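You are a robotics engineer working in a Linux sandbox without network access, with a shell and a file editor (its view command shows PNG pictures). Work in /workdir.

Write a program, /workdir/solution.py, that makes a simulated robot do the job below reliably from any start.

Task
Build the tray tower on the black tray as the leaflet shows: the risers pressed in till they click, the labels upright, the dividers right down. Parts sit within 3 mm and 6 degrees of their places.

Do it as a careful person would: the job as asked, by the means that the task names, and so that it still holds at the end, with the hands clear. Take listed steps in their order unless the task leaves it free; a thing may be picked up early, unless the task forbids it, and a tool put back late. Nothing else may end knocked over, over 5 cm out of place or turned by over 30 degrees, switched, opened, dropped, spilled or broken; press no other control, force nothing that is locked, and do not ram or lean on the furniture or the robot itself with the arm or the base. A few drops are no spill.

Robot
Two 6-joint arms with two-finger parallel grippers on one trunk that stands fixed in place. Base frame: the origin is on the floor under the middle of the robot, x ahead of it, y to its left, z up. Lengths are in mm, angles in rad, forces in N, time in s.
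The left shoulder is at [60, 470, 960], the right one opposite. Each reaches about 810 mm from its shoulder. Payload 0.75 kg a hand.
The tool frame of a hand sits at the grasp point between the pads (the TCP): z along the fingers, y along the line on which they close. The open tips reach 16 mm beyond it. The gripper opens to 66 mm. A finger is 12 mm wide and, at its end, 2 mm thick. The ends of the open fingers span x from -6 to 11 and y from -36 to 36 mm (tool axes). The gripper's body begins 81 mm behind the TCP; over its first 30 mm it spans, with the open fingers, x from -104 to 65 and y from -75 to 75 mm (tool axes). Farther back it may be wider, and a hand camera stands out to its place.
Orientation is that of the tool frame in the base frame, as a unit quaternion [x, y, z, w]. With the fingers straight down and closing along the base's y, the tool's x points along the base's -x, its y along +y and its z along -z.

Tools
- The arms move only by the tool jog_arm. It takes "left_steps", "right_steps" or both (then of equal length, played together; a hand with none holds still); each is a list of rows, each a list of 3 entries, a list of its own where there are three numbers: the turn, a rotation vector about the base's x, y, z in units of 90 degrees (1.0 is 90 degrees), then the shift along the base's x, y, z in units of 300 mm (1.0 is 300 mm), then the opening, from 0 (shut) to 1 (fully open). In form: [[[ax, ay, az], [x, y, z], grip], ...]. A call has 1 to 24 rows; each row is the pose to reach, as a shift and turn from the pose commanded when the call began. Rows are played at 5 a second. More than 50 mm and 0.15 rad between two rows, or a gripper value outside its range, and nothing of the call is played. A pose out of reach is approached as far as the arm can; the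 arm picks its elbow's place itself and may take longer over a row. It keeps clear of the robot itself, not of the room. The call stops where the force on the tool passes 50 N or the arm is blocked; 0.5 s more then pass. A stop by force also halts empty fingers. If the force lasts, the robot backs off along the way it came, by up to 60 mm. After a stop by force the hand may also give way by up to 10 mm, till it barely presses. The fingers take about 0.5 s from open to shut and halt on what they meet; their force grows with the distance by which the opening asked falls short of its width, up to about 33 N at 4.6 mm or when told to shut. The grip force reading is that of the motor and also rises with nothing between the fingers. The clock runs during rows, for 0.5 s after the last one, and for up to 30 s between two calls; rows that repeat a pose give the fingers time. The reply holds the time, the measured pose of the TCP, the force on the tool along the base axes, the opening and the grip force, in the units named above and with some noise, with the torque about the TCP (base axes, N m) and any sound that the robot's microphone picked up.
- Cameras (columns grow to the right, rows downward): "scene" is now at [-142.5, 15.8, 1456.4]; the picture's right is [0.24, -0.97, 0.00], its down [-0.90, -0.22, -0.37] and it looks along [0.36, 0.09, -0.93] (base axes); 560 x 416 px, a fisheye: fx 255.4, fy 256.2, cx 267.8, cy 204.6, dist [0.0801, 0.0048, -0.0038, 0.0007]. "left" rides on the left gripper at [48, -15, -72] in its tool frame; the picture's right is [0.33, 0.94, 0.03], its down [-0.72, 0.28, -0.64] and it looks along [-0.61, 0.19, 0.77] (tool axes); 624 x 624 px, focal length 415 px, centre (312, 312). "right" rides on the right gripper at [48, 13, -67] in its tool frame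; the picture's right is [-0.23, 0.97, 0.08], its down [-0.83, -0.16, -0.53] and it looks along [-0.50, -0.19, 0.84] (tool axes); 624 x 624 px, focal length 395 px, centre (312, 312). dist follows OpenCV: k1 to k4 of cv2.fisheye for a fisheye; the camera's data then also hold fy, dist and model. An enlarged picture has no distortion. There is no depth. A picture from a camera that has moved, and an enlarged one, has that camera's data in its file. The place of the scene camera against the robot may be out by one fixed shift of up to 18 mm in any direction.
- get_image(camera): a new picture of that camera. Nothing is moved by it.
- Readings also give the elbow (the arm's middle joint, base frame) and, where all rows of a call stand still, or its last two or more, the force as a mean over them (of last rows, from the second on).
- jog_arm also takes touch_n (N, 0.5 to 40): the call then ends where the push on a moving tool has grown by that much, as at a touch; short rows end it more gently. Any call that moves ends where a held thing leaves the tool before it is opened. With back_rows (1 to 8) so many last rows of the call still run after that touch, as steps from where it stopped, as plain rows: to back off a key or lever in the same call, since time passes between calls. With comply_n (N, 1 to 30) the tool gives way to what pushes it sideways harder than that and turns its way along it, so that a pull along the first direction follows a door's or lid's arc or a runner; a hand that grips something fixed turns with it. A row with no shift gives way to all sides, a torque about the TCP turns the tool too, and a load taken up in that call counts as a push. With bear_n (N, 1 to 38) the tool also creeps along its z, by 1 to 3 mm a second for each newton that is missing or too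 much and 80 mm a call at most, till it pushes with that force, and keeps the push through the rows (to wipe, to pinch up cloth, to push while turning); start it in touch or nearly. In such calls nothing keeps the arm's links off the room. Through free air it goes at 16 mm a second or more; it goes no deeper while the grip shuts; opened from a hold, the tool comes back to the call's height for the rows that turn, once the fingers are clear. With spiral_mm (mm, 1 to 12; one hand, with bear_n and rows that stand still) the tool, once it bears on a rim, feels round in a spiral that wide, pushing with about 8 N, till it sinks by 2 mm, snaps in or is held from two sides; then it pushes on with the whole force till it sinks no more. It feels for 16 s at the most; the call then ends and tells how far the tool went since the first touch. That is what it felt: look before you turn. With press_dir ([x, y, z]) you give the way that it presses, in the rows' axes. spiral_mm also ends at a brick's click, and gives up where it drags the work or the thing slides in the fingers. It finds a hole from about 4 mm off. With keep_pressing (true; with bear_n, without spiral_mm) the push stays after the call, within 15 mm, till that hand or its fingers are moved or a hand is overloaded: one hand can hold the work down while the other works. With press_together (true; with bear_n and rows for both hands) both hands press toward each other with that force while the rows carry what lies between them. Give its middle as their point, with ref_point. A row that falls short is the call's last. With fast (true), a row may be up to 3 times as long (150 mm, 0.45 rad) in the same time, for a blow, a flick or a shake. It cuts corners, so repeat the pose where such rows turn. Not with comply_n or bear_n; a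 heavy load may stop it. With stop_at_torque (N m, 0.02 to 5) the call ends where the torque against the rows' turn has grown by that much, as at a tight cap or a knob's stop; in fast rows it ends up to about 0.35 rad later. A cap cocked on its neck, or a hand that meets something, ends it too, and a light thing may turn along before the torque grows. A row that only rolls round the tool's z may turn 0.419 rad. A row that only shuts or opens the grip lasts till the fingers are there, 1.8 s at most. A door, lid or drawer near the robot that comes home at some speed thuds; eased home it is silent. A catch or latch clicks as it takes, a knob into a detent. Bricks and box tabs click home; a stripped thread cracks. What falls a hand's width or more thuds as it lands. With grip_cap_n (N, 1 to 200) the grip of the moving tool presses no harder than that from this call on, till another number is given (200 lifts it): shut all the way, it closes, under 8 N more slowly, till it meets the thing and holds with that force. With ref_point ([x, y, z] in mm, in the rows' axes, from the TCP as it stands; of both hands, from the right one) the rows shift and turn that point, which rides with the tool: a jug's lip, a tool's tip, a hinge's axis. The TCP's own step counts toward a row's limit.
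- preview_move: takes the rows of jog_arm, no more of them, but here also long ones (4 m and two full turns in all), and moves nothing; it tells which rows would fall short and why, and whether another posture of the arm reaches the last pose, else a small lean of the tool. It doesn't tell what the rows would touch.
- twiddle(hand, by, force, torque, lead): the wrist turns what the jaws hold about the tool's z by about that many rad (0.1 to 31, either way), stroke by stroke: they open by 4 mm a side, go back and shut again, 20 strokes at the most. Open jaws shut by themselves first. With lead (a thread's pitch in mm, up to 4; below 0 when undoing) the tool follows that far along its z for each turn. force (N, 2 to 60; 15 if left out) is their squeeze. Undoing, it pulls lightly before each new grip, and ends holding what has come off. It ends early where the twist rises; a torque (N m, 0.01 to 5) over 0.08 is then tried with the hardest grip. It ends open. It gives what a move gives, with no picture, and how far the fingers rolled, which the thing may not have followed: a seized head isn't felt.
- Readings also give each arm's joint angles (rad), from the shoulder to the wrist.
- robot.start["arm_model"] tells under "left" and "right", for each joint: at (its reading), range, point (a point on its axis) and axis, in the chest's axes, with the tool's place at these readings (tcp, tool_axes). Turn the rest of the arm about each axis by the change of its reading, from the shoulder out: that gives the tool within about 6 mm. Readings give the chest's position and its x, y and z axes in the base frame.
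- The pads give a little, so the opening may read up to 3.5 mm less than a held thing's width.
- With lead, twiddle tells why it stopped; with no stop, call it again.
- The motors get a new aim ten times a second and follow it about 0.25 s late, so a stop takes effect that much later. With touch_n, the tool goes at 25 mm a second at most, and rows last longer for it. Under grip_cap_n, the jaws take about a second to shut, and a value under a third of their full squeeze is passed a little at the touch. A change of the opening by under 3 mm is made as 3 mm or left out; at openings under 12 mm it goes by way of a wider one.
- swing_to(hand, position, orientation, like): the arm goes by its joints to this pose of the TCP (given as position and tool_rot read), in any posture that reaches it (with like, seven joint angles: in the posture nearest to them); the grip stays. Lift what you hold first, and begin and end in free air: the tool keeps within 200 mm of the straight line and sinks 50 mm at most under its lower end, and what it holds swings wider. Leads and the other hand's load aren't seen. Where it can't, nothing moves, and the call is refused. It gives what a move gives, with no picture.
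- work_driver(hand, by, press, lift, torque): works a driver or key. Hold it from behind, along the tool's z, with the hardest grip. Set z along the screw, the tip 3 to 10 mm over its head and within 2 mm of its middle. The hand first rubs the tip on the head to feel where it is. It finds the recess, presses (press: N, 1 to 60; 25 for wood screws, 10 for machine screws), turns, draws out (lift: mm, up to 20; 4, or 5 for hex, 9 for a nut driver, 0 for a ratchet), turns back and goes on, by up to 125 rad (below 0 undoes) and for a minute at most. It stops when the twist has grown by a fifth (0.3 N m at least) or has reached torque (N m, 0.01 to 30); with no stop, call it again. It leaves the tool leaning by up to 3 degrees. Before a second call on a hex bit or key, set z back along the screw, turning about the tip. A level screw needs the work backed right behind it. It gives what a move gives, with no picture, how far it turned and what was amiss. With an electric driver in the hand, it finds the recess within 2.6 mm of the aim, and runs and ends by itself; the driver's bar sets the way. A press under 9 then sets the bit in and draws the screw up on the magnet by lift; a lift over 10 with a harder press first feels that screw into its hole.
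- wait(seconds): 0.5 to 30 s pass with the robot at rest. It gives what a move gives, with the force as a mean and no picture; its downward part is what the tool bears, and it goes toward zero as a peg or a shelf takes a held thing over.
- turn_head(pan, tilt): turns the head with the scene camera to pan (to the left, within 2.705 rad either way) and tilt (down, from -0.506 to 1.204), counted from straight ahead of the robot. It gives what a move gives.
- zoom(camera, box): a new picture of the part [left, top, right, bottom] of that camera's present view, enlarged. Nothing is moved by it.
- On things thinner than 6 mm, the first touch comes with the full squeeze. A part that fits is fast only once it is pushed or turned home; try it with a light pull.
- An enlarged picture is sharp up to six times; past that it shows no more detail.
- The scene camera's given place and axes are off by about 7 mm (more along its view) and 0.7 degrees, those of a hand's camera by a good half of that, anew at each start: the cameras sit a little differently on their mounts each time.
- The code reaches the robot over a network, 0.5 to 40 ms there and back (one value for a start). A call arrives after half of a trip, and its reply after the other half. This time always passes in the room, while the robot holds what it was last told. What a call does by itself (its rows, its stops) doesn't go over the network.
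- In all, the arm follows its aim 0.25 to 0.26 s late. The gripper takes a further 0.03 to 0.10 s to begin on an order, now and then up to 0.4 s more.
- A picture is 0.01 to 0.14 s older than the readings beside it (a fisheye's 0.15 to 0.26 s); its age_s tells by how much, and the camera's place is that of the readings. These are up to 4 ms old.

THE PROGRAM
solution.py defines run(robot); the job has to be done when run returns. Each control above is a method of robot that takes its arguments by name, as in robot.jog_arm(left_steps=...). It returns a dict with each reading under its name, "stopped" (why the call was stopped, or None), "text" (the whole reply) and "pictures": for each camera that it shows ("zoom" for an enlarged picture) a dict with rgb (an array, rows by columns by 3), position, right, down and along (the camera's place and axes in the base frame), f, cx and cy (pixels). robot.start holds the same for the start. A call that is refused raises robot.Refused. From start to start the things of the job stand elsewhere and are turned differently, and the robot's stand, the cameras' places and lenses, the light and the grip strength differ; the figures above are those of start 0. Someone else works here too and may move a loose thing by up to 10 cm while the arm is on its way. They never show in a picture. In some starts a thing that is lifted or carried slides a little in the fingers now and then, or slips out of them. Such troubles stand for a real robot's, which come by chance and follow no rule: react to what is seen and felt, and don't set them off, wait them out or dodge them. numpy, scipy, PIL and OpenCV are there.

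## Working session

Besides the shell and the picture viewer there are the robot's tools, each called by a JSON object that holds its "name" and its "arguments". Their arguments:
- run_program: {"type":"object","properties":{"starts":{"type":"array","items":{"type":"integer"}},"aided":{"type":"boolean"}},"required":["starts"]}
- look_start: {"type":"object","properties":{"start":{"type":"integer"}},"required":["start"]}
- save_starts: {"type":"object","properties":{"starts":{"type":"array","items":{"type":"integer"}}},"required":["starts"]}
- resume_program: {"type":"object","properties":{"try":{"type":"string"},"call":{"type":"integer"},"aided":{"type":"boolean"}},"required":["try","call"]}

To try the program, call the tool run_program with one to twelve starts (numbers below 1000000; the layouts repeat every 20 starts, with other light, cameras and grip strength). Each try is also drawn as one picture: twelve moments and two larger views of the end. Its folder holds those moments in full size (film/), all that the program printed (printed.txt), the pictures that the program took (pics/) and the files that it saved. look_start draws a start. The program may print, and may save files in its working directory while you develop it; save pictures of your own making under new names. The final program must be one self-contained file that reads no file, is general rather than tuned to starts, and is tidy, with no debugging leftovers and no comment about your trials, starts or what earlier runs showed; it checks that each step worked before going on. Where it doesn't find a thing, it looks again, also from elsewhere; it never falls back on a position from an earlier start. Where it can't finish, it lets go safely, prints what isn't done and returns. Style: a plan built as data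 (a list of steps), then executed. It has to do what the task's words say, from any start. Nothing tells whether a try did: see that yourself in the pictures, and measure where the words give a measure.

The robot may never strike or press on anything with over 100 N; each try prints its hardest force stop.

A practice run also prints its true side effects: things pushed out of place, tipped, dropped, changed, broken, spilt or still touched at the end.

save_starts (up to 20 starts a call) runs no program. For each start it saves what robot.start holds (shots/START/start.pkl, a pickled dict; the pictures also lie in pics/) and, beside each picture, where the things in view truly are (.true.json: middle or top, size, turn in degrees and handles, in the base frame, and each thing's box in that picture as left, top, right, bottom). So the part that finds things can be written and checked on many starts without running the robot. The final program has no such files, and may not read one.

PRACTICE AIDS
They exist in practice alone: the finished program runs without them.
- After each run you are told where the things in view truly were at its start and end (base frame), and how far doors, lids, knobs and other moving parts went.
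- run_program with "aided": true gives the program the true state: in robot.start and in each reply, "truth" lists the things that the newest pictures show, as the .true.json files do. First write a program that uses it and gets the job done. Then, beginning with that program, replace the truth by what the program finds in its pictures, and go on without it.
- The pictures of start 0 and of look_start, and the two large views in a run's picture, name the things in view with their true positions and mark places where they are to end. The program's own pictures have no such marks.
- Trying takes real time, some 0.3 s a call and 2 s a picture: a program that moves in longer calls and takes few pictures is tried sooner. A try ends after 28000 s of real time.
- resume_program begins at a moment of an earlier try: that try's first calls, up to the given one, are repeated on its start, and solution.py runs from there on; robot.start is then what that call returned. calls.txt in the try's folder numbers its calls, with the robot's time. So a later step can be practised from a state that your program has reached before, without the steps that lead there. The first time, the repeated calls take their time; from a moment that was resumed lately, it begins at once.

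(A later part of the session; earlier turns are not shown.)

```bash
cd /workdir; ls; ls src tmp exp bak; wc src/*.py
```

```text
__pycache__
bak
build.sh
data
exp
pics
runs
shots
solution.py
src
start0
tmp
bak:
src_017
src_019
src_020

exp:
common.py
drop.py
e1.py
e2.py
e3.py
e4.py
e5.py
e6.py

src:
a_geom.py
b_shapes.py
base0.py
c_vision.py
d_kin.py
e_world.py
f_arm.py
g_kit.py
h_bench.py
i_plan.py
j_work.py
k_job.py
z_dev.py

tmp:
a.png
a.txt
b.png
b.txt
ba.py
ba_f.py
ba_t.log
ba_t.py
bld.py
c.png
dev.py
dr.py
ed1.py
ed2.py
ed3.py
ed4.py
ed5.py
ed6.py
ed7.py
fake.py
lg.sh
m.py
m0.png
m1.png
mont.py
o.png
plot.py
pr.sh
pshapes.py
pt.pkl
smoke.py
st.py
sub.py
t1.py
t10.py
t11.py
t12.py
t13.py
t14.py
t15.py
t16.py
t17.py
t18.py
t19.py
t2.py
t20.py
t21.py
t22.py
t23.py
t24.py
t25.py
t3.py
t30.py
t31.py
t32.py
t33.py
t34.py
t4.py
t40.py
t41.py
t42.py
t5.py
t6.py
t7.py
t8.py
t9.py
   195    906   7838 src/a_geom.py
   125    789   6009 src/b_shapes.py
    78    260   4454 src/base0.py
   301   1763  15515 src/c_vision.py
    60    407   3372 src/d_kin.py
   240   1131  10123 src/e_world.py
   244   1430  12672 src/f_arm.py
   125    843   6447 src/g_kit.py
   315   1980  17760 src/h_bench.py
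   230   1540  13220 src/i_plan.py
   229   1244  11949 src/j_work.py
   142    613   5998 src/k_job.py
   108    407   6349 src/z_dev.py
  2392  13313 121706 total
```

```bash
cd /workdir; cat tmp/bld.py; cat tmp/t42.py; cat tmp/t34.py; cat build.sh; cat exp/drop.py
```

```text
from fake import *
def gs(h):
    R=h.grasp.rotation; return f"{h.arm.name[0]}{np.arctan2(R[0,2],-R[2,2])/DEG:.0f}{'f' if R[1,1]<0 else ''}@{h.grasp.point.round()}"
def builder_from(f):
    """a Builder in the state of an L-dump"""
    D=pickle.load(open(f,'rb')); B=Builder(Fake(1)); B.bench.head.face(0,.85); w=B.world; N=w.nodes; w.scale=D['scale']; w.covariance=np.float64(D['cov'])
    for n,s in zip(N,D['nodes']):
        s=dict(s); sid=s.pop('sid'); s.pop('cls'); sol=s.pop('solids',None); vars(n).update(s)
        for k in('parent','last_support'):
            if s.get(k) is not None: setattr(n,k,N[s[k]])
        if isinstance(n,Thing): n.shape=shape_for(sid,n.name)
        if n is B.bench.leaflet and sid: n.shape=leaflet(sid[2][1]/-417)
        if n is B.bench.clutter and sol:
            n.shape=Shape('')
            for c in sol: n.shape.solid(c)
            n.shape.finish()
    for a in B.arms:
        for t in B.bench.things:
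            if t.parent is a.hand: a.held=t; a.grasp=t.kind.grasps[0]; a.opening=0
    shots=[]
    for s in D['shots']:
        T=s['stated']; shots.append((View(dict(rgb=cv2.imdecode(s['png'],1),f=s['f'],cx=s['centre'][0]+.5,cy=s['centre'][1]+.5,right=T[:3,0],down=T[:3,1],along=T[:3,2],position=T[:3,3])),N[s['cam']]))
    B.truth=D['truth']; B.shots=shots; B.seen=[N[i] for i in D['things']]
    return B
def L(run,k): return builder_from(glob.glob(f'/workdir/runs/{run}/L{k:03d}*.pkl')[0])
def feas(B,p,frame,room):
    out={}
    for arm in B.arms:
        for h in p.kind.grasps:
            if np.isfinite(room.stance(Hold(arm,h),p,frame,p.kind.turns).cost):
                R=h.rotation; out.setdefault(f"{arm.name[0]}{'f' if R[1,1]<0 else ''}@{h.point[2] if p.kind is RISER else h.point[0]+h.point[1]:.0f}",[]).append(round(np.arctan2(R[0,2],-R[2,2])/DEG))
    return ' '.join(f'{k}:{min(v)}-{max(v)}({len(v)})' for k,v in out.items())
"""find_anyhow on given dumps, drawn"""
from bld import *
_m=Bench.merit; C=[]
def m(s,look,shot):
    v=_m(s,look,shot); t=look.things[0]; C.append((v,t.middle(),lean_of(t.frame())/DEG,look)); return v
Bench.merit=m
ims=[]
for a in sys.argv[2:]:
    r,k=a.split(':'); B=L(f'{sys.argv[1]}_start{r}',int(k)); t=B.seen[0]; b=B.bench; v,c=B.shots[0]
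    b.colour=np.array([130.,130,130]); b.look_through(B.shots); C.clear(); t0=time.time(); b.find_anyhow(t,on_level(B.shots[0],np.array([[312.,260]]),b.level())[0]); C.sort(key=lambda c:-c[0])
    print(a,t.name,f'{time.time()-t0:.0f}s',*[f'{c[0]:.2f}/{c[2]:.0f}d@{c[1].round()}' for c in C[:3]])
    im=np.ascontiguousarray(np.uint8(255*(v.rgb[:,:,::-1]/255)**.7))
    if C and C[0][3].fit.sights:
        s=C[0][3].fit.sights[0]
        for p,f in zip(s.pixels,s.found): cv2.circle(im,tuple(np.int32(p*16)),12,(0,255,0) if f else (0,0,255),-1,cv2.LINE_AA,4)
    im=cv2.resize(im,(468,468),interpolation=cv2.INTER_AREA); cv2.putText(im,a,(4,20),0,.7,(255,0,255),2); ims.append(im)
while len(ims)%4: ims.append(0*ims[0])
cv2.imwrite('/tmp/v.png',np.vstack([np.hstack(ims[i:i+4]) for i in range(0,len(ims),4)]))
"""find_anyhow on hunt dumps"""
from bld import *
_m=Bench.merit; C=[]
def m(s,look,shot):
    v=_m(s,look,shot); t=look.things[0]; C.append((v,t.middle(),lean_of(t.frame())/DEG,look.fit.seen)); return v
Bench.merit=m
for f in sorted(sum([glob.glob(f'/workdir/runs/{r}/L*hunt.pkl') for r in sys.argv[2:]],[])):
    B=builder_from(f); t=B.seen[0]; b=B.bench
    if sys.argv[1] not in t.name: continue
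    b.colour=np.array([130.,130,130]); b.look_through(B.shots); C.clear(); t0=time.time(); b.find_anyhow(t,on_level(B.shots[0],np.array([[312.,260]]),b.level())[0])
    T=[u for u in B.truth if t.name.split()[-1] in u['name'] and 'holder' not in u['name'] and all(norm(u['centre']-o.middle())>16 for o in b.things if o.parent and o is not t and o.name.split()[-1]==t.name.split()[-1]) and B.shots[0][0].inside(pixels_of(B.shots[0],u['centre']))]
    tr=lambda c: any(norm(c[1]-u['centre'])<22 for u in T)
    d=lambda c: f'{c[0]:.2f}/{c[2]:.0f}d/{c[3]:.0f}' if c else '-'
    print(f.split('start')[1][:7].replace('/L',':'),[u['tilt'] for u in T],'T',d(max(filter(tr,C),key=lambda c:c[0],default=None)),'F',d(max([c for c in C if not tr(c)],key=lambda c:c[0],default=None)),f'{time.time()-t0:.0f}s',end=' | ',flush=True)
#!/bin/bash
# usage: build.sh [extra files...]   (no args = final build)
cd /workdir; cat src/[a-y]_*.py "$@" > solution.py; python -m py_compile solution.py && wc -l solution.py

# ---- dev: drop parts on purpose
RNG=np.random.default_rng(int(time.time()*1000)%100000); PLAN={'left':0}
ODDS={'riser':.45,'label':.9,'tray':.4,'divider':.6}
_do=Builder.do
def _d(s,step):
    PLAN['left']=int(RNG.random()<ODDS[step.kind.name.split()[-1]] and step.kind is not BLACK_TRAY)*(1+int(RNG.random()<.7)); PLAN['n']=0
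    try: return _do(s,step)
    except (KeyboardInterrupt,Trouble): pass
    print('GAVE UP',step.kind.name); s.finish()
    for p in s.bench.all(step.kind):
        if p.lifted and not p.fitted: s.bench.things.remove(p)
    if step.kind in TRAYS: raise Trouble('tray')
Builder.do=_d
_rec=Builder.recover
def _r(s,*a):
    PLAN['n']+=1
    if PLAN['n']>3: raise KeyboardInterrupt
    return _rec(s,*a)
Builder.recover=_r
_send2=Arm.send
def _s2(self,aims):
    who=[x.name for x in traceback.extract_stack()]
    lifting='pick' in who and PLAN['left']==1
    if self.held and PLAN['left'] and (lifting or self.exit is None and norm(self.tool_at(aims[-1])[:3,3]-self.hand.frame()[:3,3])>80):
        PLAN['left']=0; k=int(RNG.integers(3,len(aims))) if lifting else int(min(20,RNG.random()**1.7*len(aims)*.8)); part=self.held; self.held=None
        spy=self.robot; jog=spy.jog_arm; n=self.name+'_steps'
        spy.jog_arm=lambda **a: jog(**{n:[[r[0],r[1],(self.grasp.width+8)/66*(i>=k)] for i,r in enumerate(a[n])]})
        try: _send2(self,(aims+aims[-1:]*3)[:k+3])
        finally: del spy.jog_arm
        self.grip(0); self.held=part
        log('DROP',part.name,part.middle().round(),'lift'*lifting)
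        self.check_hold(); aims=aims[k+3:] or aims[-1:]
    _send2(self,aims)
Arm.send=_s2
_print2=_print
def _print(*a,**k):
    if k or str(a[0]).startswith(('GAVE','calls')) or 'Error' in str(a[0]): _print2(*a,**k)
```

```bash
cd /workdir; cat src/a_geom.py src/b_shapes.py src/c_vision.py
```

```text
from collections import namedtuple
from contextlib import suppress
from copy import copy
from itertools import cycle, permutations, product

import cv2
import numpy as np
from scipy.sparse.csgraph import dijkstra
from scipy.spatial import ConvexHull, KDTree
from scipy.spatial.transform import Rotation

DEG = np.pi / 180
X, Y, Z = np.eye(3)
norm = np.linalg.norm
inv = np.linalg.inv


# ---------------------------------------------------------------------------
# Poses: 4 x 4 matrices, lengths in mm
# ---------------------------------------------------------------------------

def pose(rotation=None, position=(0, 0, 0)):
    out = np.eye(4)
    out[:3, 3] = position
    if rotation is not None:
        out[:3, :3] = rotation
    return out


def rotation_of(vector):
    return cv2.Rodrigues(np.array(vector, float))[0]


def vector_of(rotation):
    return Rotation.from_matrix(rotation).as_rotvec()


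def shift(x=0.0, y=0.0, z=0.0):
    return pose(position=(x, y, z))


def turn(axis, angle):
    return pose(rotation_of(axis * angle))


def carry(frame, points):
    """Points given in a frame, in the axes that the frame itself is given in."""
    return np.asarray(points, float) @ frame[:3, :3].T + frame[:3, 3]


def nudged(frame, twist):
    """The frame shifted by twist[:3] and turned about its own origin by twist[3:]."""
    return pose(rotation_of(twist[3:]) @ frame[:3, :3], frame[:3, 3] + twist[:3])


def twist_to(goal, frame):
    """The twist that nudges the frame into the goal."""
    return np.r_[goal[:3, 3] - frame[:3, 3], vector_of(goal[:3, :3] @ frame[:3, :3].T)]


def yaw_of(frame):
    return np.arctan2(frame[1, 0], frame[0, 0])


def lean_of(frame):
    return np.arccos(np.clip(frame[2, 2], -1, 1))


def wrapped(angle):
    return (angle + np.pi) % (2 * np.pi) - np.pi


def unit(vectors):
    return vectors / np.maximum(norm(vectors, axis=-1, keepdims=True), 1e-12)


# ---------------------------------------------------------------------------
# Shapes: unions of convex solids, with the edges that a camera can see
# ---------------------------------------------------------------------------

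def distances(points, planes, counts):
    """A lower bound on each point's distance from solids that have so many of the planes each; negative inside."""
    heights = planes[:, :3] @ points.T + planes[:, 3:]
    return np.maximum.reduceat(heights, np.cumsum(counts) - counts).min(0)


class Shape:
    SPACING = 2.0

    def __init__(self, material):
        self.material = material
        self.solids = []
        self.creases = []
        self.marks = []
        self.flanks = []
        self.wires = []

    def count(self, length):
        return max(1, int(round(length / self.SPACING)))

    def along(self, start, end):
        n = self.count(norm(end - start))
        return start + (np.arange(n)[:, None] + 0.5) / n * (end - start)

    def solid(self, corners):
        corners = np.array(corners, float)
        hull = ConvexHull(corners)
        planes = hull.equations.round(5)
        self.solids.append((corners, np.unique(planes, axis=0)))
        for face, k in np.argwhere((planes[hull.neighbors] != planes[:, None]).any(2)):
            self.wires.append(self.along(*corners[np.delete(hull.simplices[face], k)]))
        return self

    def line(self, start, end):
        start, end = np.array(start, float), np.array(end, float)
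        points = self.along(start, end)
        self.marks.append(np.c_[points, np.tile((end - start) / len(points), (len(points), 1))])

    def ring(self, x, y, z, radius):
        n = self.count(3 * np.pi * radius)
        cos, sin = np.cos(np.arange(n) * 2 * np.pi / n), np.sin(np.arange(n) * 2 * np.pi / n)
        step = 2 * np.pi * radius / n
        self.marks.append(np.c_[x + radius * cos, y + radius * sin, np.full(n, z),
                                -step * sin, step * cos, np.zeros(n)])

    def prism(self, outline, axis, low, high):
        """A convex outline in the other two coordinates, drawn out along an axis."""
        low, high = sorted((low, high))
        lower = np.insert(np.array(outline, float), axis, low, axis=1)
        upper = np.insert(np.array(outline, float), axis, high, axis=1)
        up = np.eye(3)[axis]
        sides = unit(np.cross(np.roll(lower, -1, 0) - lower, up))
        sides *= np.sign(sides[0] @ (lower[0] - lower.mean(0)))
        for i in range(len(lower)):
            j = (i + 1) % len(lower)
            self.creases += [(lower[i], lower[j], sides[i], -up), (upper[i], upper[j], sides[i], up)]
            if sides[i] @ sides[j] < 0.8:
                self.creases.append((lower[j], upper[j], sides[i], sides[j]))
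        return self.solid(np.r_[lower, upper])

    def box(self, x0, x1, y0, y1, z0, z1):
        return self.prism([(x0, y0), (x1, y0), (x1, y1), (x0, y1)], 2, z0, z1)

    def lathe(self, x, y, profile):
        """A convex body of revolution about an upright axis; the profile lists (radius, z)."""
        profile = np.array(profile, float)
        for start, end in zip(profile, profile[1:]):
            samples = self.along(start, end)
            self.flanks.append(np.c_[np.tile((x, y), (len(samples), 1)), samples,
                                     np.tile((end - start) / len(samples), (len(samples), 1))])
        return self.solid([(x + r * np.cos(a), y + r * np.sin(a), z)
                           for r, z in profile for a in np.arange(12) * 30 * DEG])

    def finish(self):
        """Keeps of the solids' edges what no neighbouring solid covers or continues."""
        self.planes = np.concatenate([planes for _, planes in self.solids])
        self.counts = [len(planes) for _, planes in self.solids]
        edges = [np.zeros((0, 6))] + self.marks
        probes = [np.full((sum(map(len, edges)), 2, 3), 1e6)]
        for start, end, first, second in self.creases:
            points = self.along(start, end)
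            edges.append(np.c_[points, np.tile((end - start) / len(points), (len(points), 1))])
            aside = [0.3 * a - 0.1 * unit(b - a * (a @ b)) for a, b in ((first, second), (second, first))]
            probes.append(points[:, None] + np.array(aside))
        self.free = (self.distance(np.concatenate(probes).reshape(-1, 3)) > 0).reshape(-1, 2).all(1)
        self.all_edges = np.concatenate(edges)
        self.edges = self.all_edges[self.free]
        self.flanks = np.concatenate([np.zeros((0, 6))] + self.flanks)
        self.corners = np.concatenate([corners for corners, _ in self.solids])
        self.low, self.high = self.corners.min(0), self.corners.max(0)
        self.middle, self.radius = (self.low + self.high) / 2, norm(self.high - self.low) / 2
        wires = np.concatenate(self.wires)
        self.wires = wires[np.unique(wires // 4, axis=0, return_index=True)[1]]
        return self

    def distance(self, points):
        return distances(points, self.planes, self.counts)

    def above(self, height):
        """The same shape, sunk so deep in a holder that only its upper edges show."""
        shape = copy(self)
        shape.edges, shape.flanks = self.edges[self.edges[:, 2] >= height], self.flanks[self.flanks[:, 3] >= height]
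        return shape

    def contour(self, eye):
        """Edge samples as rows of point and step, with the flanks of round parts as seen from the eye."""
        x, y, r, z, dr, dz = self.flanks.T
        cos = (r + dr / dz * (eye[2] - z)) / np.maximum(np.hypot(eye[0] - x, eye[1] - y), 1e-6)
        bearing = np.arctan2(eye[1] - y, eye[0] - x)
        rows = [self.edges]
        for side in (-1, 1):
            a = bearing + side * np.arccos(np.clip(cos, -1, 1))
            rows.append(np.c_[x + r * np.cos(a), y + r * np.sin(a), z,
                              dr * np.cos(a), dr * np.sin(a), dz][abs(cos) < 0.97])
        return np.concatenate(rows)


# ---------------------------------------------------------------------------
# The kit and the robot as shapes. The kit's common scale is measured at run time.
# A part's origin is the middle of its foot; x runs along its length, for a tray from front to back.
# ---------------------------------------------------------------------------

HALF_LENGTH, HALF_WIDTH, WALL, FLOOR = 118.0, 88.0, 2.7, 3.0
MEMO_HEIGHT, FRONT_HEIGHT, PEN_HEIGHT = 39.1, 17.2, 31.1
SOCKETS = [(x, y) for x in (85.1, -85.1) for y in (-94.55, 94.55)]
NOTCHES = (56.07, 0.0, -56.07)
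PLATE_HEIGHT, PLATE_HALF = 28.0, 1.5
RISER_LENGTH, RISER_RADIUS, PIN_RADIUS, LOWER_SHOULDER, UPPER_SHOULDER = 74.7, 6.55, 3.8, 17.9, 63.7
RISER_SEAT, STOREY = 22.0, 86.4
RACK_HEIGHT, RACK_FLOOR = 26.0, 7.8
RACK_HOLES = [(x, y, RACK_FLOOR) for x in (-60.0, -20.0, 20.0, 60.0) for y in (-18.9, 18.9)]
PINCH = np.array([2.5, 0.0, 11.0])      # where the toed-in pads hold, in the tool's axes


def with_sockets(shape, height):
    for x, y in SOCKETS:
        shape.lathe(x, y, [(8.95, 0), (8.95, height)])
        for z, radius in ((0, 8.95), (height, 8.95), (height - 1, 4.0)):
            shape.ring(x, y, z, radius)
    return shape.finish()


def memo_tray(material):
    shape, front, back = Shape(material), -HALF_LENGTH, HALF_LENGTH
    shape.box(front, back, -HALF_WIDTH, HALF_WIDTH, 0, FLOOR)
    shape.box(back - WALL, back, -HALF_WIDTH, HALF_WIDTH, FLOOR, MEMO_HEIGHT)
    shape.box(front, front + WALL, WALL - HALF_WIDTH, HALF_WIDTH - WALL, FLOOR, FRONT_HEIGHT)
    shape.box(front - 7, front, -34, 34, 0, FLOOR)
    flank = [(front, FLOOR), (back - WALL, FLOOR), (back - WALL, MEMO_HEIGHT),
             (front + 22.3, MEMO_HEIGHT), (front, FRONT_HEIGHT)]
    for side in (-1, 1):
        shape.prism(flank, 1, side * HALF_WIDTH, side * (HALF_WIDTH - WALL))
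        shape.box(front - 3.95, front, side * 30.6, side * 34, FLOOR, 17.5)
        shape.box(front - 7, front - 3.95, side * 24.1, side * 34, FLOOR, 16.3)
    return with_sockets(shape, MEMO_HEIGHT)


def pen_tray():
    shape, length, width = Shape("white"), HALF_LENGTH - WALL, HALF_WIDTH - WALL
    shape.box(-HALF_LENGTH, HALF_LENGTH, -HALF_WIDTH, HALF_WIDTH, 0, FLOOR)
    for side in (-1, 1):
        shape.box(side * HALF_LENGTH, side * length, -HALF_WIDTH, HALF_WIDTH, FLOOR, PEN_HEIGHT)
        shape.box(-length, length, side * HALF_WIDTH, side * width, FLOOR, PEN_HEIGHT)
        for cheek in (-1, 1):
            rib = np.array([(1.85, FLOOR), (5.1, FLOOR), (5.1, 30.2), (3.35, 30.2), (1.85, 26.2)]) * (cheek, 1)
            shape.prism(rib, 0, side * length, side * (length - 5.15))
            for x in NOTCHES:
                shape.prism(rib + (x, 0), 1, side * width, side * (width - 5.15))
    return with_sockets(shape, PEN_HEIGHT)


def plate(material, length, notches=(), web=(0, PLATE_HEIGHT)):
    """An upright plate; of each notch only the web between two heights is left."""
    shape = Shape(material)
    ends = [-length / 2] + [x + side * 1.85 for x in sorted(notches) for side in (-1, 1)] + [length / 2]
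    for i, (start, end) in enumerate(zip(ends, ends[1:])):
        shape.box(start, end, -PLATE_HALF, PLATE_HALF, *(web if i % 2 else (0, PLATE_HEIGHT)))
    return shape.finish()


def riser():
    shape = Shape("steel")
    shape.lathe(0, 0, [(2.9, 0), (3.97, 1.8), (3.97, LOWER_SHOULDER)])
    shape.lathe(0, 0, [(RISER_RADIUS, LOWER_SHOULDER), (RISER_RADIUS, UPPER_SHOULDER)])
    shape.lathe(0, 0, [(PIN_RADIUS, UPPER_SHOULDER), (PIN_RADIUS, 70.6), (2.0, RISER_LENGTH)])
    for z, radius in ((0, 2.9), (LOWER_SHOULDER, RISER_RADIUS), (UPPER_SHOULDER, RISER_RADIUS), (RISER_LENGTH, 2.0)):
        shape.ring(0, 0, z, radius)
    return shape.finish()


def block(length, width, height):
    return Shape("wood").box(-length / 2, length / 2, -width / 2, width / 2, 0, height).finish()


def on_leaflet(right, up):
    """A point of the leaflet's leaning page, from its lower left corner."""
    return np.array([up * np.sin(32 * DEG), -right, up * np.cos(32 * DEG)])


def leaflet(size):
    page = size * np.array([on_leaflet(right, up) for right in (0, 417) for up in (0, 299)])
    return Shape("white").solid(np.r_[page, page[1::2] * (1, 1, 0)]).finish()


def finger_edges(side):
    """The edges that a hand camera sees of a finger whose tip lies at y = 0 of the tool."""
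    shape = Shape("black")
    near_tip, far_tip, near_nail, far_nail, far_root, near_root, back, window, far_sill, near_sill = np.array([
        (7.95, -0.06, 15.79), (-2.09, -0.06, 15.34), (7.66, 1.61, 16.31), (-2.09, 1.61, 15.34),
        (-23.88, 6.11, -44.54), (19.59, 6.11, -44.37), (13.81, 15.2, -14.39),
        (1.57, 1.84, -1.79), (-13.73, 6.11, -44.5), (9.95, 6.11, -44.41)]) * (1, side, 1)
    for start, end in ((near_tip, far_tip), (near_tip, near_nail), (far_tip, far_root), (near_nail, back),
                       (near_tip, near_root), (window, far_sill), (window, near_sill)):
        shape.line(start, end)
    return shape.solid([near_tip, far_tip, near_nail, far_nail, far_root, near_root, back,
                        far_root + (0, side * 8, 0), near_root + (-3, side * 16, 0)]).finish()


def finger(side):
    shape = Shape("robot")
    shape.solid([(x, side * y, 16.4) for x in (-2.6, 8.5) for y in (-0.4, 2)]
                + [(x, side * y, -60) for x in (-30, 24) for y in (7, 37)])
    shape.solid([(x, side * y, z) for x, z in ((16, -20), (28, -36), (28, -85), (-36, -85), (-30, -60)) for y in (6, 34)])
    return shape.finish()


def palm():
    shape = Shape("robot").box(-45, 28, -64, 64, -115, -81).box(-32, 32, -34, 34, -225, -115)
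    return shape.box(-104, -45, -28, 28, -135, -81).box(28, 70, -32, 32, -100, -68).finish()


def limb(half, start, end):
    return Shape("robot").box(-half, half, -half, half, start, end).finish()


def trunk():
    shape = Shape("robot").box(-200, 200, -620, 620, 780, 835)
    for side in (-1, 1):
        shape.lathe(60, side * 470, [(100, 835), (75, 1000)])
    return shape.finish()


# ---------------------------------------------------------------------------
# Pictures, and fitting shapes to their edges
# ---------------------------------------------------------------------------

# Weights on log red, green and blue that are higher on a material than around it.
TINTS = {
    "black": (-0.33, -0.34, -0.33),
    "blue": (-1.0, 0.0, 1.0),
    "red": (1.0, -1.0, 0.0),
    "green": (-0.7, 1.3, -0.6),
    "teal": (-1.0, 0.7, 0.3),
    "orange": (1.1, -0.7, -0.3),
    "wood": (1.0, 0.0, -1.0),
}

# Bounds on a material's log brightness, log red over green and log blue over green, against the table's.
COLOURS = {
    "black": ((-3.0, -0.25, -0.12), (-0.7, 0.2, 0.3)),
    "white": ((-0.45, -0.12, -0.12), (0.6, 0.12, 0.15)),
    "steel": ((-1.3, -0.25, -0.25), (0.6, 0.25, 0.35)),
    "blue": ((-3.0, -2.0, 0.3), (0.5, -0.15, 2.0)),
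    "red": ((-3.0, 0.45, -0.85), (0.5, 3.0, 0.6)),
    "green": ((-3.0, -2.0, -2.0), (0.5, -0.12, -0.15)),
    "teal": ((-3.0, -2.0, -0.35), (0.5, -0.17, 0.35)),
    "orange": ((-3.0, 0.33, -3.0), (0.5, 1.3, -0.2)),
    "wood": ((-1.5, 0.07, -0.7), (0.3, 0.38, -0.15)),
}
LOOK_ALIKES = {"green": "teal", "red": "orange"}


class View:
    """An undistorted picture with its camera's data and its edges."""
    BINS = 16

    def __init__(self, picture):
        self.rgb = np.asarray(picture["rgb"])
        self.size = np.array(self.rgb.shape[1::-1])
        self.focal = float(picture["f"])
        self.centre = np.array([picture["cx"], picture["cy"]]) - 0.5
        axes = np.c_[picture["right"], picture["down"], picture["along"]]
        self.stated = pose(Rotation.from_matrix(axes).as_matrix(), picture["position"])
        self.fine = cv2.GaussianBlur(self.rgb.astype(np.float32), (0, 0), 0.6)
        self.soft = cv2.GaussianBlur(self.rgb.astype(np.float32), (0, 0), 1.0)
        self.logs = np.log(self.soft + 12)
        self.grain = max(0.15, float(np.median(norm(np.diff(self.fine[::3], axis=1), axis=2))))
        self.maps = {}

    def project(self, points):
        return points[..., :2] / np.maximum(points[..., 2:], 1.0) * self.focal + self.centre

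    def rays(self, pixels):
        return np.c_[(pixels - self.centre) / self.focal, np.ones(len(pixels))]

    def inside(self, pixels, margin=0):
        return ((pixels >= margin) & (pixels <= self.size - 1 - margin)).all(-1)

    @staticmethod
    def sample(image, pixels):
        grid = pixels.reshape(len(pixels), -1, 2).astype(np.float32)
        values = cv2.remap(image, grid, None, cv2.INTER_LINEAR, borderMode=cv2.BORDER_REPLICATE)
        return values.reshape(pixels.shape[:-1] + image.shape[2:])

    def mask(self, material, table):
        """The pixels that may show a material, given the table's colour."""
        red, green, blue = np.moveaxis(np.log((self.soft + 4) / (table + 4)), 2, 0)
        traits = np.dstack([(red + green + blue) / 3, red - green, blue - green])
        return cv2.inRange(traits, *COLOURS[material])

    def edge_distances(self, material):
        """For each direction, every pixel's distance to the next edge that bounds the material that way.

        Without a material any edge counts, whichever of its sides is the brighter.
        """
        if material not in self.maps:
            self.maps = dict(list(self.maps.items())[-2:])
            image = self.logs @ np.float32(TINTS[material])[:, None] if material else np.sqrt(self.soft + 12)
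            gx, gy = (cv2.Sobel(image, cv2.CV_32F, *order, scale=1 / 8).reshape(image.shape)
                      for order in ((1, 0), (0, 1)))
            best = (gx * gx + gy * gy).argmax(2)[..., None]
            gx, gy = (np.take_along_axis(g, best, 2)[..., 0] for g in (gx, gy))
            floor = max(0.015 if material else 0.04, 2.0 * np.median(np.hypot(gx, gy)[::3, ::3]))
            edges = cv2.Canny(np.int16(gx * 50 / floor), np.int16(gy * 50 / floor), 50, 100, L2gradient=True)
            rows, columns = np.nonzero(edges)
            facing = np.arctan2(gy[rows, columns], gx[rows, columns])
            planes = []
            for k in range(self.BINS if material else self.BINS // 2):
                agree = np.cos(facing - k * 2 * np.pi / self.BINS)
                chosen = (agree if material else abs(agree)) > np.cos(22 * DEG)
                blank = np.ones(edges.shape, np.uint8)
                blank[rows[chosen], columns[chosen]] = 0
                far = cv2.distanceTransform(blank, cv2.DIST_L2, 3)
                planes.append(np.pad(np.uint8(np.minimum(far, 127) * 2)[1:-1, 1:-1], 1, constant_values=255))
            self.maps[material] = np.array(planes)
        return self.maps[material]


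def first_hits(view, shapes, frames, pixels):
    """For each pixel the depth and index of the first shape on its ray, -1 where there is none."""
    rays = view.rays(pixels)
    depth, owner = np.full(len(rays), np.inf), np.full(len(rays), -1)

    def within(corners, chosen):
        if corners[:, 2].max() < 1:
            return chosen[:0]
        if corners[:, 2].min() < 1:
            return chosen
        box, at = view.project(corners), pixels[chosen]
        return chosen[((at >= box.min(0)) & (at <= box.max(0))).all(1)]

    for index, (shape, frame) in enumerate(zip(shapes, frames)):
        near = within(carry(frame, shape.corners), np.arange(len(rays)))
        if not len(near):
            continue
        back = inv(frame)
        for corners, planes in shape.solids:
            chosen = within(carry(frame, corners), near)
            if not len(chosen):
                continue
            slope = (planes[:, :3] @ back[:3, :3]) @ rays[chosen].T + 1e-12
            cut = -(planes[:, :3] @ back[:3, 3] + planes[:, 3] + 0.05)[:, None] / slope
            enter = np.where(slope < 0, cut, -np.inf).max(0)
            hit = (enter < np.where(slope > 0, cut, np.inf).min(0)) & (enter > 0) & (enter < depth[chosen])
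            depth[chosen[hit]], owner[chosen[hit]] = enter[hit], index
    return depth, owner


class Sight:
    """What one picture should show: shapes, of which the first few are matched and the rest only hide them.

    arrange(x) gives the shapes' frames in the camera's axes for the unknowns x.
    """

    def __init__(self, view, shapes, arrange, matched):
        self.view, self.shapes, self.arrange, self.matched = view, shapes, arrange, matched

    def select(self, x, most=2500):
        """Chooses the edge samples that are in plain view."""
        view, frames = self.view, self.arrange(x)
        rows = [shape.contour(inv(frame)[:3, 3]) for shape, frame in zip(self.shapes[:self.matched], frames)]
        self.owner = np.concatenate([np.full(len(r), i) for i, r in enumerate(rows)])
        self.rows = np.concatenate(rows)
        self.sign = np.ones(len(self.rows))
        points, pixels, normals, lengths = self.image_of(frames)
        keep = np.nonzero((points[:, 2] > 15) & view.inside(pixels, 4) & (lengths > 0.25))[0]
        stride = 1 + len(keep) // most
        keep = keep[::stride]
        keep = keep[first_hits(view, self.shapes, frames, pixels[keep])[0] > points[keep, 2] - 0.4]
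        beside = np.r_[pixels[keep] + 1.2 * normals[keep], pixels[keep] - 1.2 * normals[keep]]
        materials = np.array([shape.material for shape in self.shapes] + [""])
        ahead, behind = materials[first_hits(view, self.shapes, frames, beside)[1]].reshape(2, -1)
        self.rows, self.owner = self.rows[keep], self.owner[keep]
        own = materials[self.owner]
        self.outline = (ahead == own) != (behind == own)
        self.sign = np.where(ahead == own, 1.0, -1.0)
        other = np.where(ahead == own, behind, ahead)
        tinted = self.outline & np.isin(own, list(TINTS)) & ~np.isin(other, ("steel", "robot"))
        self.tint = np.where(tinted, own, "")
        self.length = np.minimum(lengths[keep], 8.0) * stride
        self.weight = self.length * np.where(self.outline | (own == "white"), 1.0, 0.4)

    def placed(self, frames):
        frames = np.array(frames[:self.matched])[self.owner]
        return np.einsum("nij,nj->ni", frames[:, :3, :3], self.rows[:, :3]) + frames[:, :3, 3], frames

    def image_of(self, frames):
        points, each = self.placed(frames)
        pixels = self.view.project(points)
        steps = np.einsum("nij,nj->ni", each[:, :3, :3], self.rows[:, 3:6])
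        steps = (self.view.project(points + 0.01 * steps) - pixels) * 100
        return points, pixels, unit(steps[:, ::-1] * (-1, 1)) * self.sign[:, None], norm(steps, axis=1)

    def linearise(self, x):
        _, self.pixels, self.normals, _ = self.image_of(self.arrange(x))
        moved = [self.view.project(self.placed(self.arrange(x + step))[0]) for step in np.eye(len(x)) * 1e-3]
        self.motion = (np.stack(moved, -1) - self.pixels[..., None]) * 1e3

    def closeness(self, places, tolerance, most=250):
        """The weight of the samples that lie near a fitting edge, for each of many guesses.

        places(chosen, axis) gives a pixel coordinate for each guess and each chosen sample.
        """
        view, total = self.view, 0.0
        worth = np.float32(1 / (1 + (np.arange(256) / 2 / tolerance) ** 2))
        worth[255] = 0.25
        stride = max(1, len(self.rows) // most)
        for material in np.unique(self.tint):
            chosen = np.nonzero(self.tint == material)[0][::stride]
            maps = view.edge_distances(material)
            index = self.directions()[chosen] % len(maps)
            for axis in (1, 0):
                at = np.clip(places(chosen, axis) + 0.5, 0, int(view.size[axis]) - 1)
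                index = index * np.int32(view.size[axis]) + at.astype(np.int32)
            total = total + worth.take(maps.take(index)) @ np.float32(self.weight[chosen]) * stride
        return total

    def directions(self):
        return np.int32(np.round(np.arctan2(self.normals[:, 1], self.normals[:, 0]) * View.BINS / (2 * np.pi)))

    def stepped(self, steps):
        """The places of the samples after small steps in the unknowns."""
        steps, motion, pixels = np.float32(steps), np.float32(self.motion), np.float32(self.pixels)
        return lambda chosen, axis: steps @ motion[chosen, axis].T + pixels[chosen, axis]

    def best_shifts(self, shifts, tolerance):
        """Which of many shifts along the camera's axes lay the samples best on edges, and how well."""
        def places(chosen, axis):
            across, ahead = (points[chosen, k] + shifts[best, k, None] for k in (axis, 2))
            return across / ahead * self.view.focal + float(self.view.centre[axis])

        points, _, self.normals, _ = self.image_of(self.arrange(None))
        points, shifts, best = np.float32(points), np.float32(shifts), np.arange(len(shifts))
        for most, kept in ((25, 300), (250, 12)):
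            scores = self.closeness(places, tolerance, most) / self.weight.sum()
            order = np.argsort(-scores)[:kept]
            best = best[order]
        return zip(best, scores[order])

    def match(self, tolerance):
        """For each sample, how far along its normal the picture's edge lies and how clear that edge is."""
        view, reach = self.view, np.arange(-5.0, 5.01, 0.5)
        across = self.pixels[:, None] + reach[:, None] * self.normals[:, None]
        along = (self.normals[:, ::-1] * (-1, 1))[:, None]
        profile = np.mean([view.sample(view.fine, across + k * along) for k in (-2, -1, 0, 1, 2)], axis=0)
        slope = norm(profile[:, 3:] - profile[:, :-3], axis=2) / 1.5
        rise = np.log((profile[:, 3:] + 12) / (profile[:, :-3] + 12))
        fitting = np.ones(slope.shape, bool)
        for material in set(self.tint) - {""}:
            fitting[self.tint == material] = rise[self.tint == material] @ TINTS[material] > 0
        before, at, after = slope[:, :-2], slope[:, 1:-1], slope[:, 2:]
        offsets = reach[2:-3] + 0.25 + 0.25 * (after - before) / np.maximum(2 * at - before - after, 1e-6)
        clear = at ** 2 / (at ** 2 + (1.2 * view.grain + 1.0) ** 2)
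        clear *= (at >= before) & (at > after) & fitting[:, 1:-1]
        best = (clear * at ** 0.5 / (1 + (offsets / tolerance) ** 2)).argmax(1)[:, None]
        self.clear = np.take_along_axis(clear, best, 1)[:, 0]
        self.offset = np.clip(np.take_along_axis(offsets, best, 1)[:, 0], -5, 5)


class Fit:
    """The unknowns x, standard normal beforehand, that lay the shapes of the sights on the pictures' edges."""
    TRUST = 80.0

    def __init__(self, sights, size, tries=1500, start=None):
        self.x = np.zeros(size) if start is None else np.array(start, float)
        self.covariance, self.support, self.seen = np.eye(size), 0.0, 0.0
        self.sights = sights
        if tries and self.prepare():
            self.search(tries)
        if self.prepare():
            self.refine()

    def prepare(self):
        for sight in self.sights:
            sight.select(self.x)
        self.sights = [sight for sight in self.sights if len(sight.rows) > 4]
        for sight in self.sights:
            sight.linearise(self.x)
        return bool(self.sights)

    def search(self, tries):
        """Draws guesses at random and scatters the best of them again, ever more narrowly."""
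        random, size = np.random.default_rng(0), len(self.x)
        total = sum(sight.weight.sum() for sight in self.sights)
        metric = sum(np.einsum("n,nai,naj->ij", s.weight, s.motion, s.motion) for s in self.sights) / total
        gains, axes = np.linalg.eigh(metric)
        gains = np.sqrt(np.maximum(gains, 1e-9))
        steps = np.r_[np.zeros((1, size)), random.normal(size=(2 * tries, size)) * 1.2]
        spread = max(gains.max() / 3, 1.5)
        while True:
            score = sum(s.closeness(s.stepped(steps), np.clip(spread, 1.2, 8.0)) for s in self.sights) / total
            best = steps[np.argsort(0.5 * ((steps + self.x) ** 2).sum(1) - self.TRUST * score)[:30]]
            if spread < 0.7:
                break
            spread *= 0.7
            scatter = random.normal(size=(tries // 2, size)) * np.minimum(spread / gains, 0.5)
            steps = np.r_[best, best[np.arange(len(scatter)) % len(best)] + scatter @ axes.T]
        self.x = self.x + best[0]

    def refine(self):
        for tolerance in (2.0, 1.3, 1.0, 0.8):
            slopes, offsets, weights = [], [], []
            for sight in self.sights:
                if tolerance < 2:
                    sight.linearise(self.x)
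                sight.match(1.5 * tolerance)
                slopes.append(np.einsum("na,nai->ni", sight.normals, sight.motion))
                offsets.append(sight.offset)
                weights.append(sight.weight * sight.clear / (8 + sight.weight.sum() / 300))
            slopes, offsets, weights = map(np.concatenate, (slopes, offsets, weights))
            step = np.zeros(len(self.x))
            for _ in range(4):
                robust = weights / (1 + ((offsets - slopes @ step) / tolerance) ** 2) ** 2
                self.covariance = inv(np.eye(len(step)) + (slopes.T * robust) @ slopes)
                step = self.covariance @ ((slopes.T * robust) @ offsets - self.x)
            self.x = self.x + step
        for sight in self.sights:
            left = sight.offset - np.einsum("na,nai->ni", sight.normals, sight.motion) @ step
            sight.found = (abs(left) < 1.0) & (sight.clear > 0.5)
        self.seen = sum(sight.weight.sum() for sight in self.sights)
        self.support = sum(sight.weight @ sight.found for sight in self.sights) / self.seen
```

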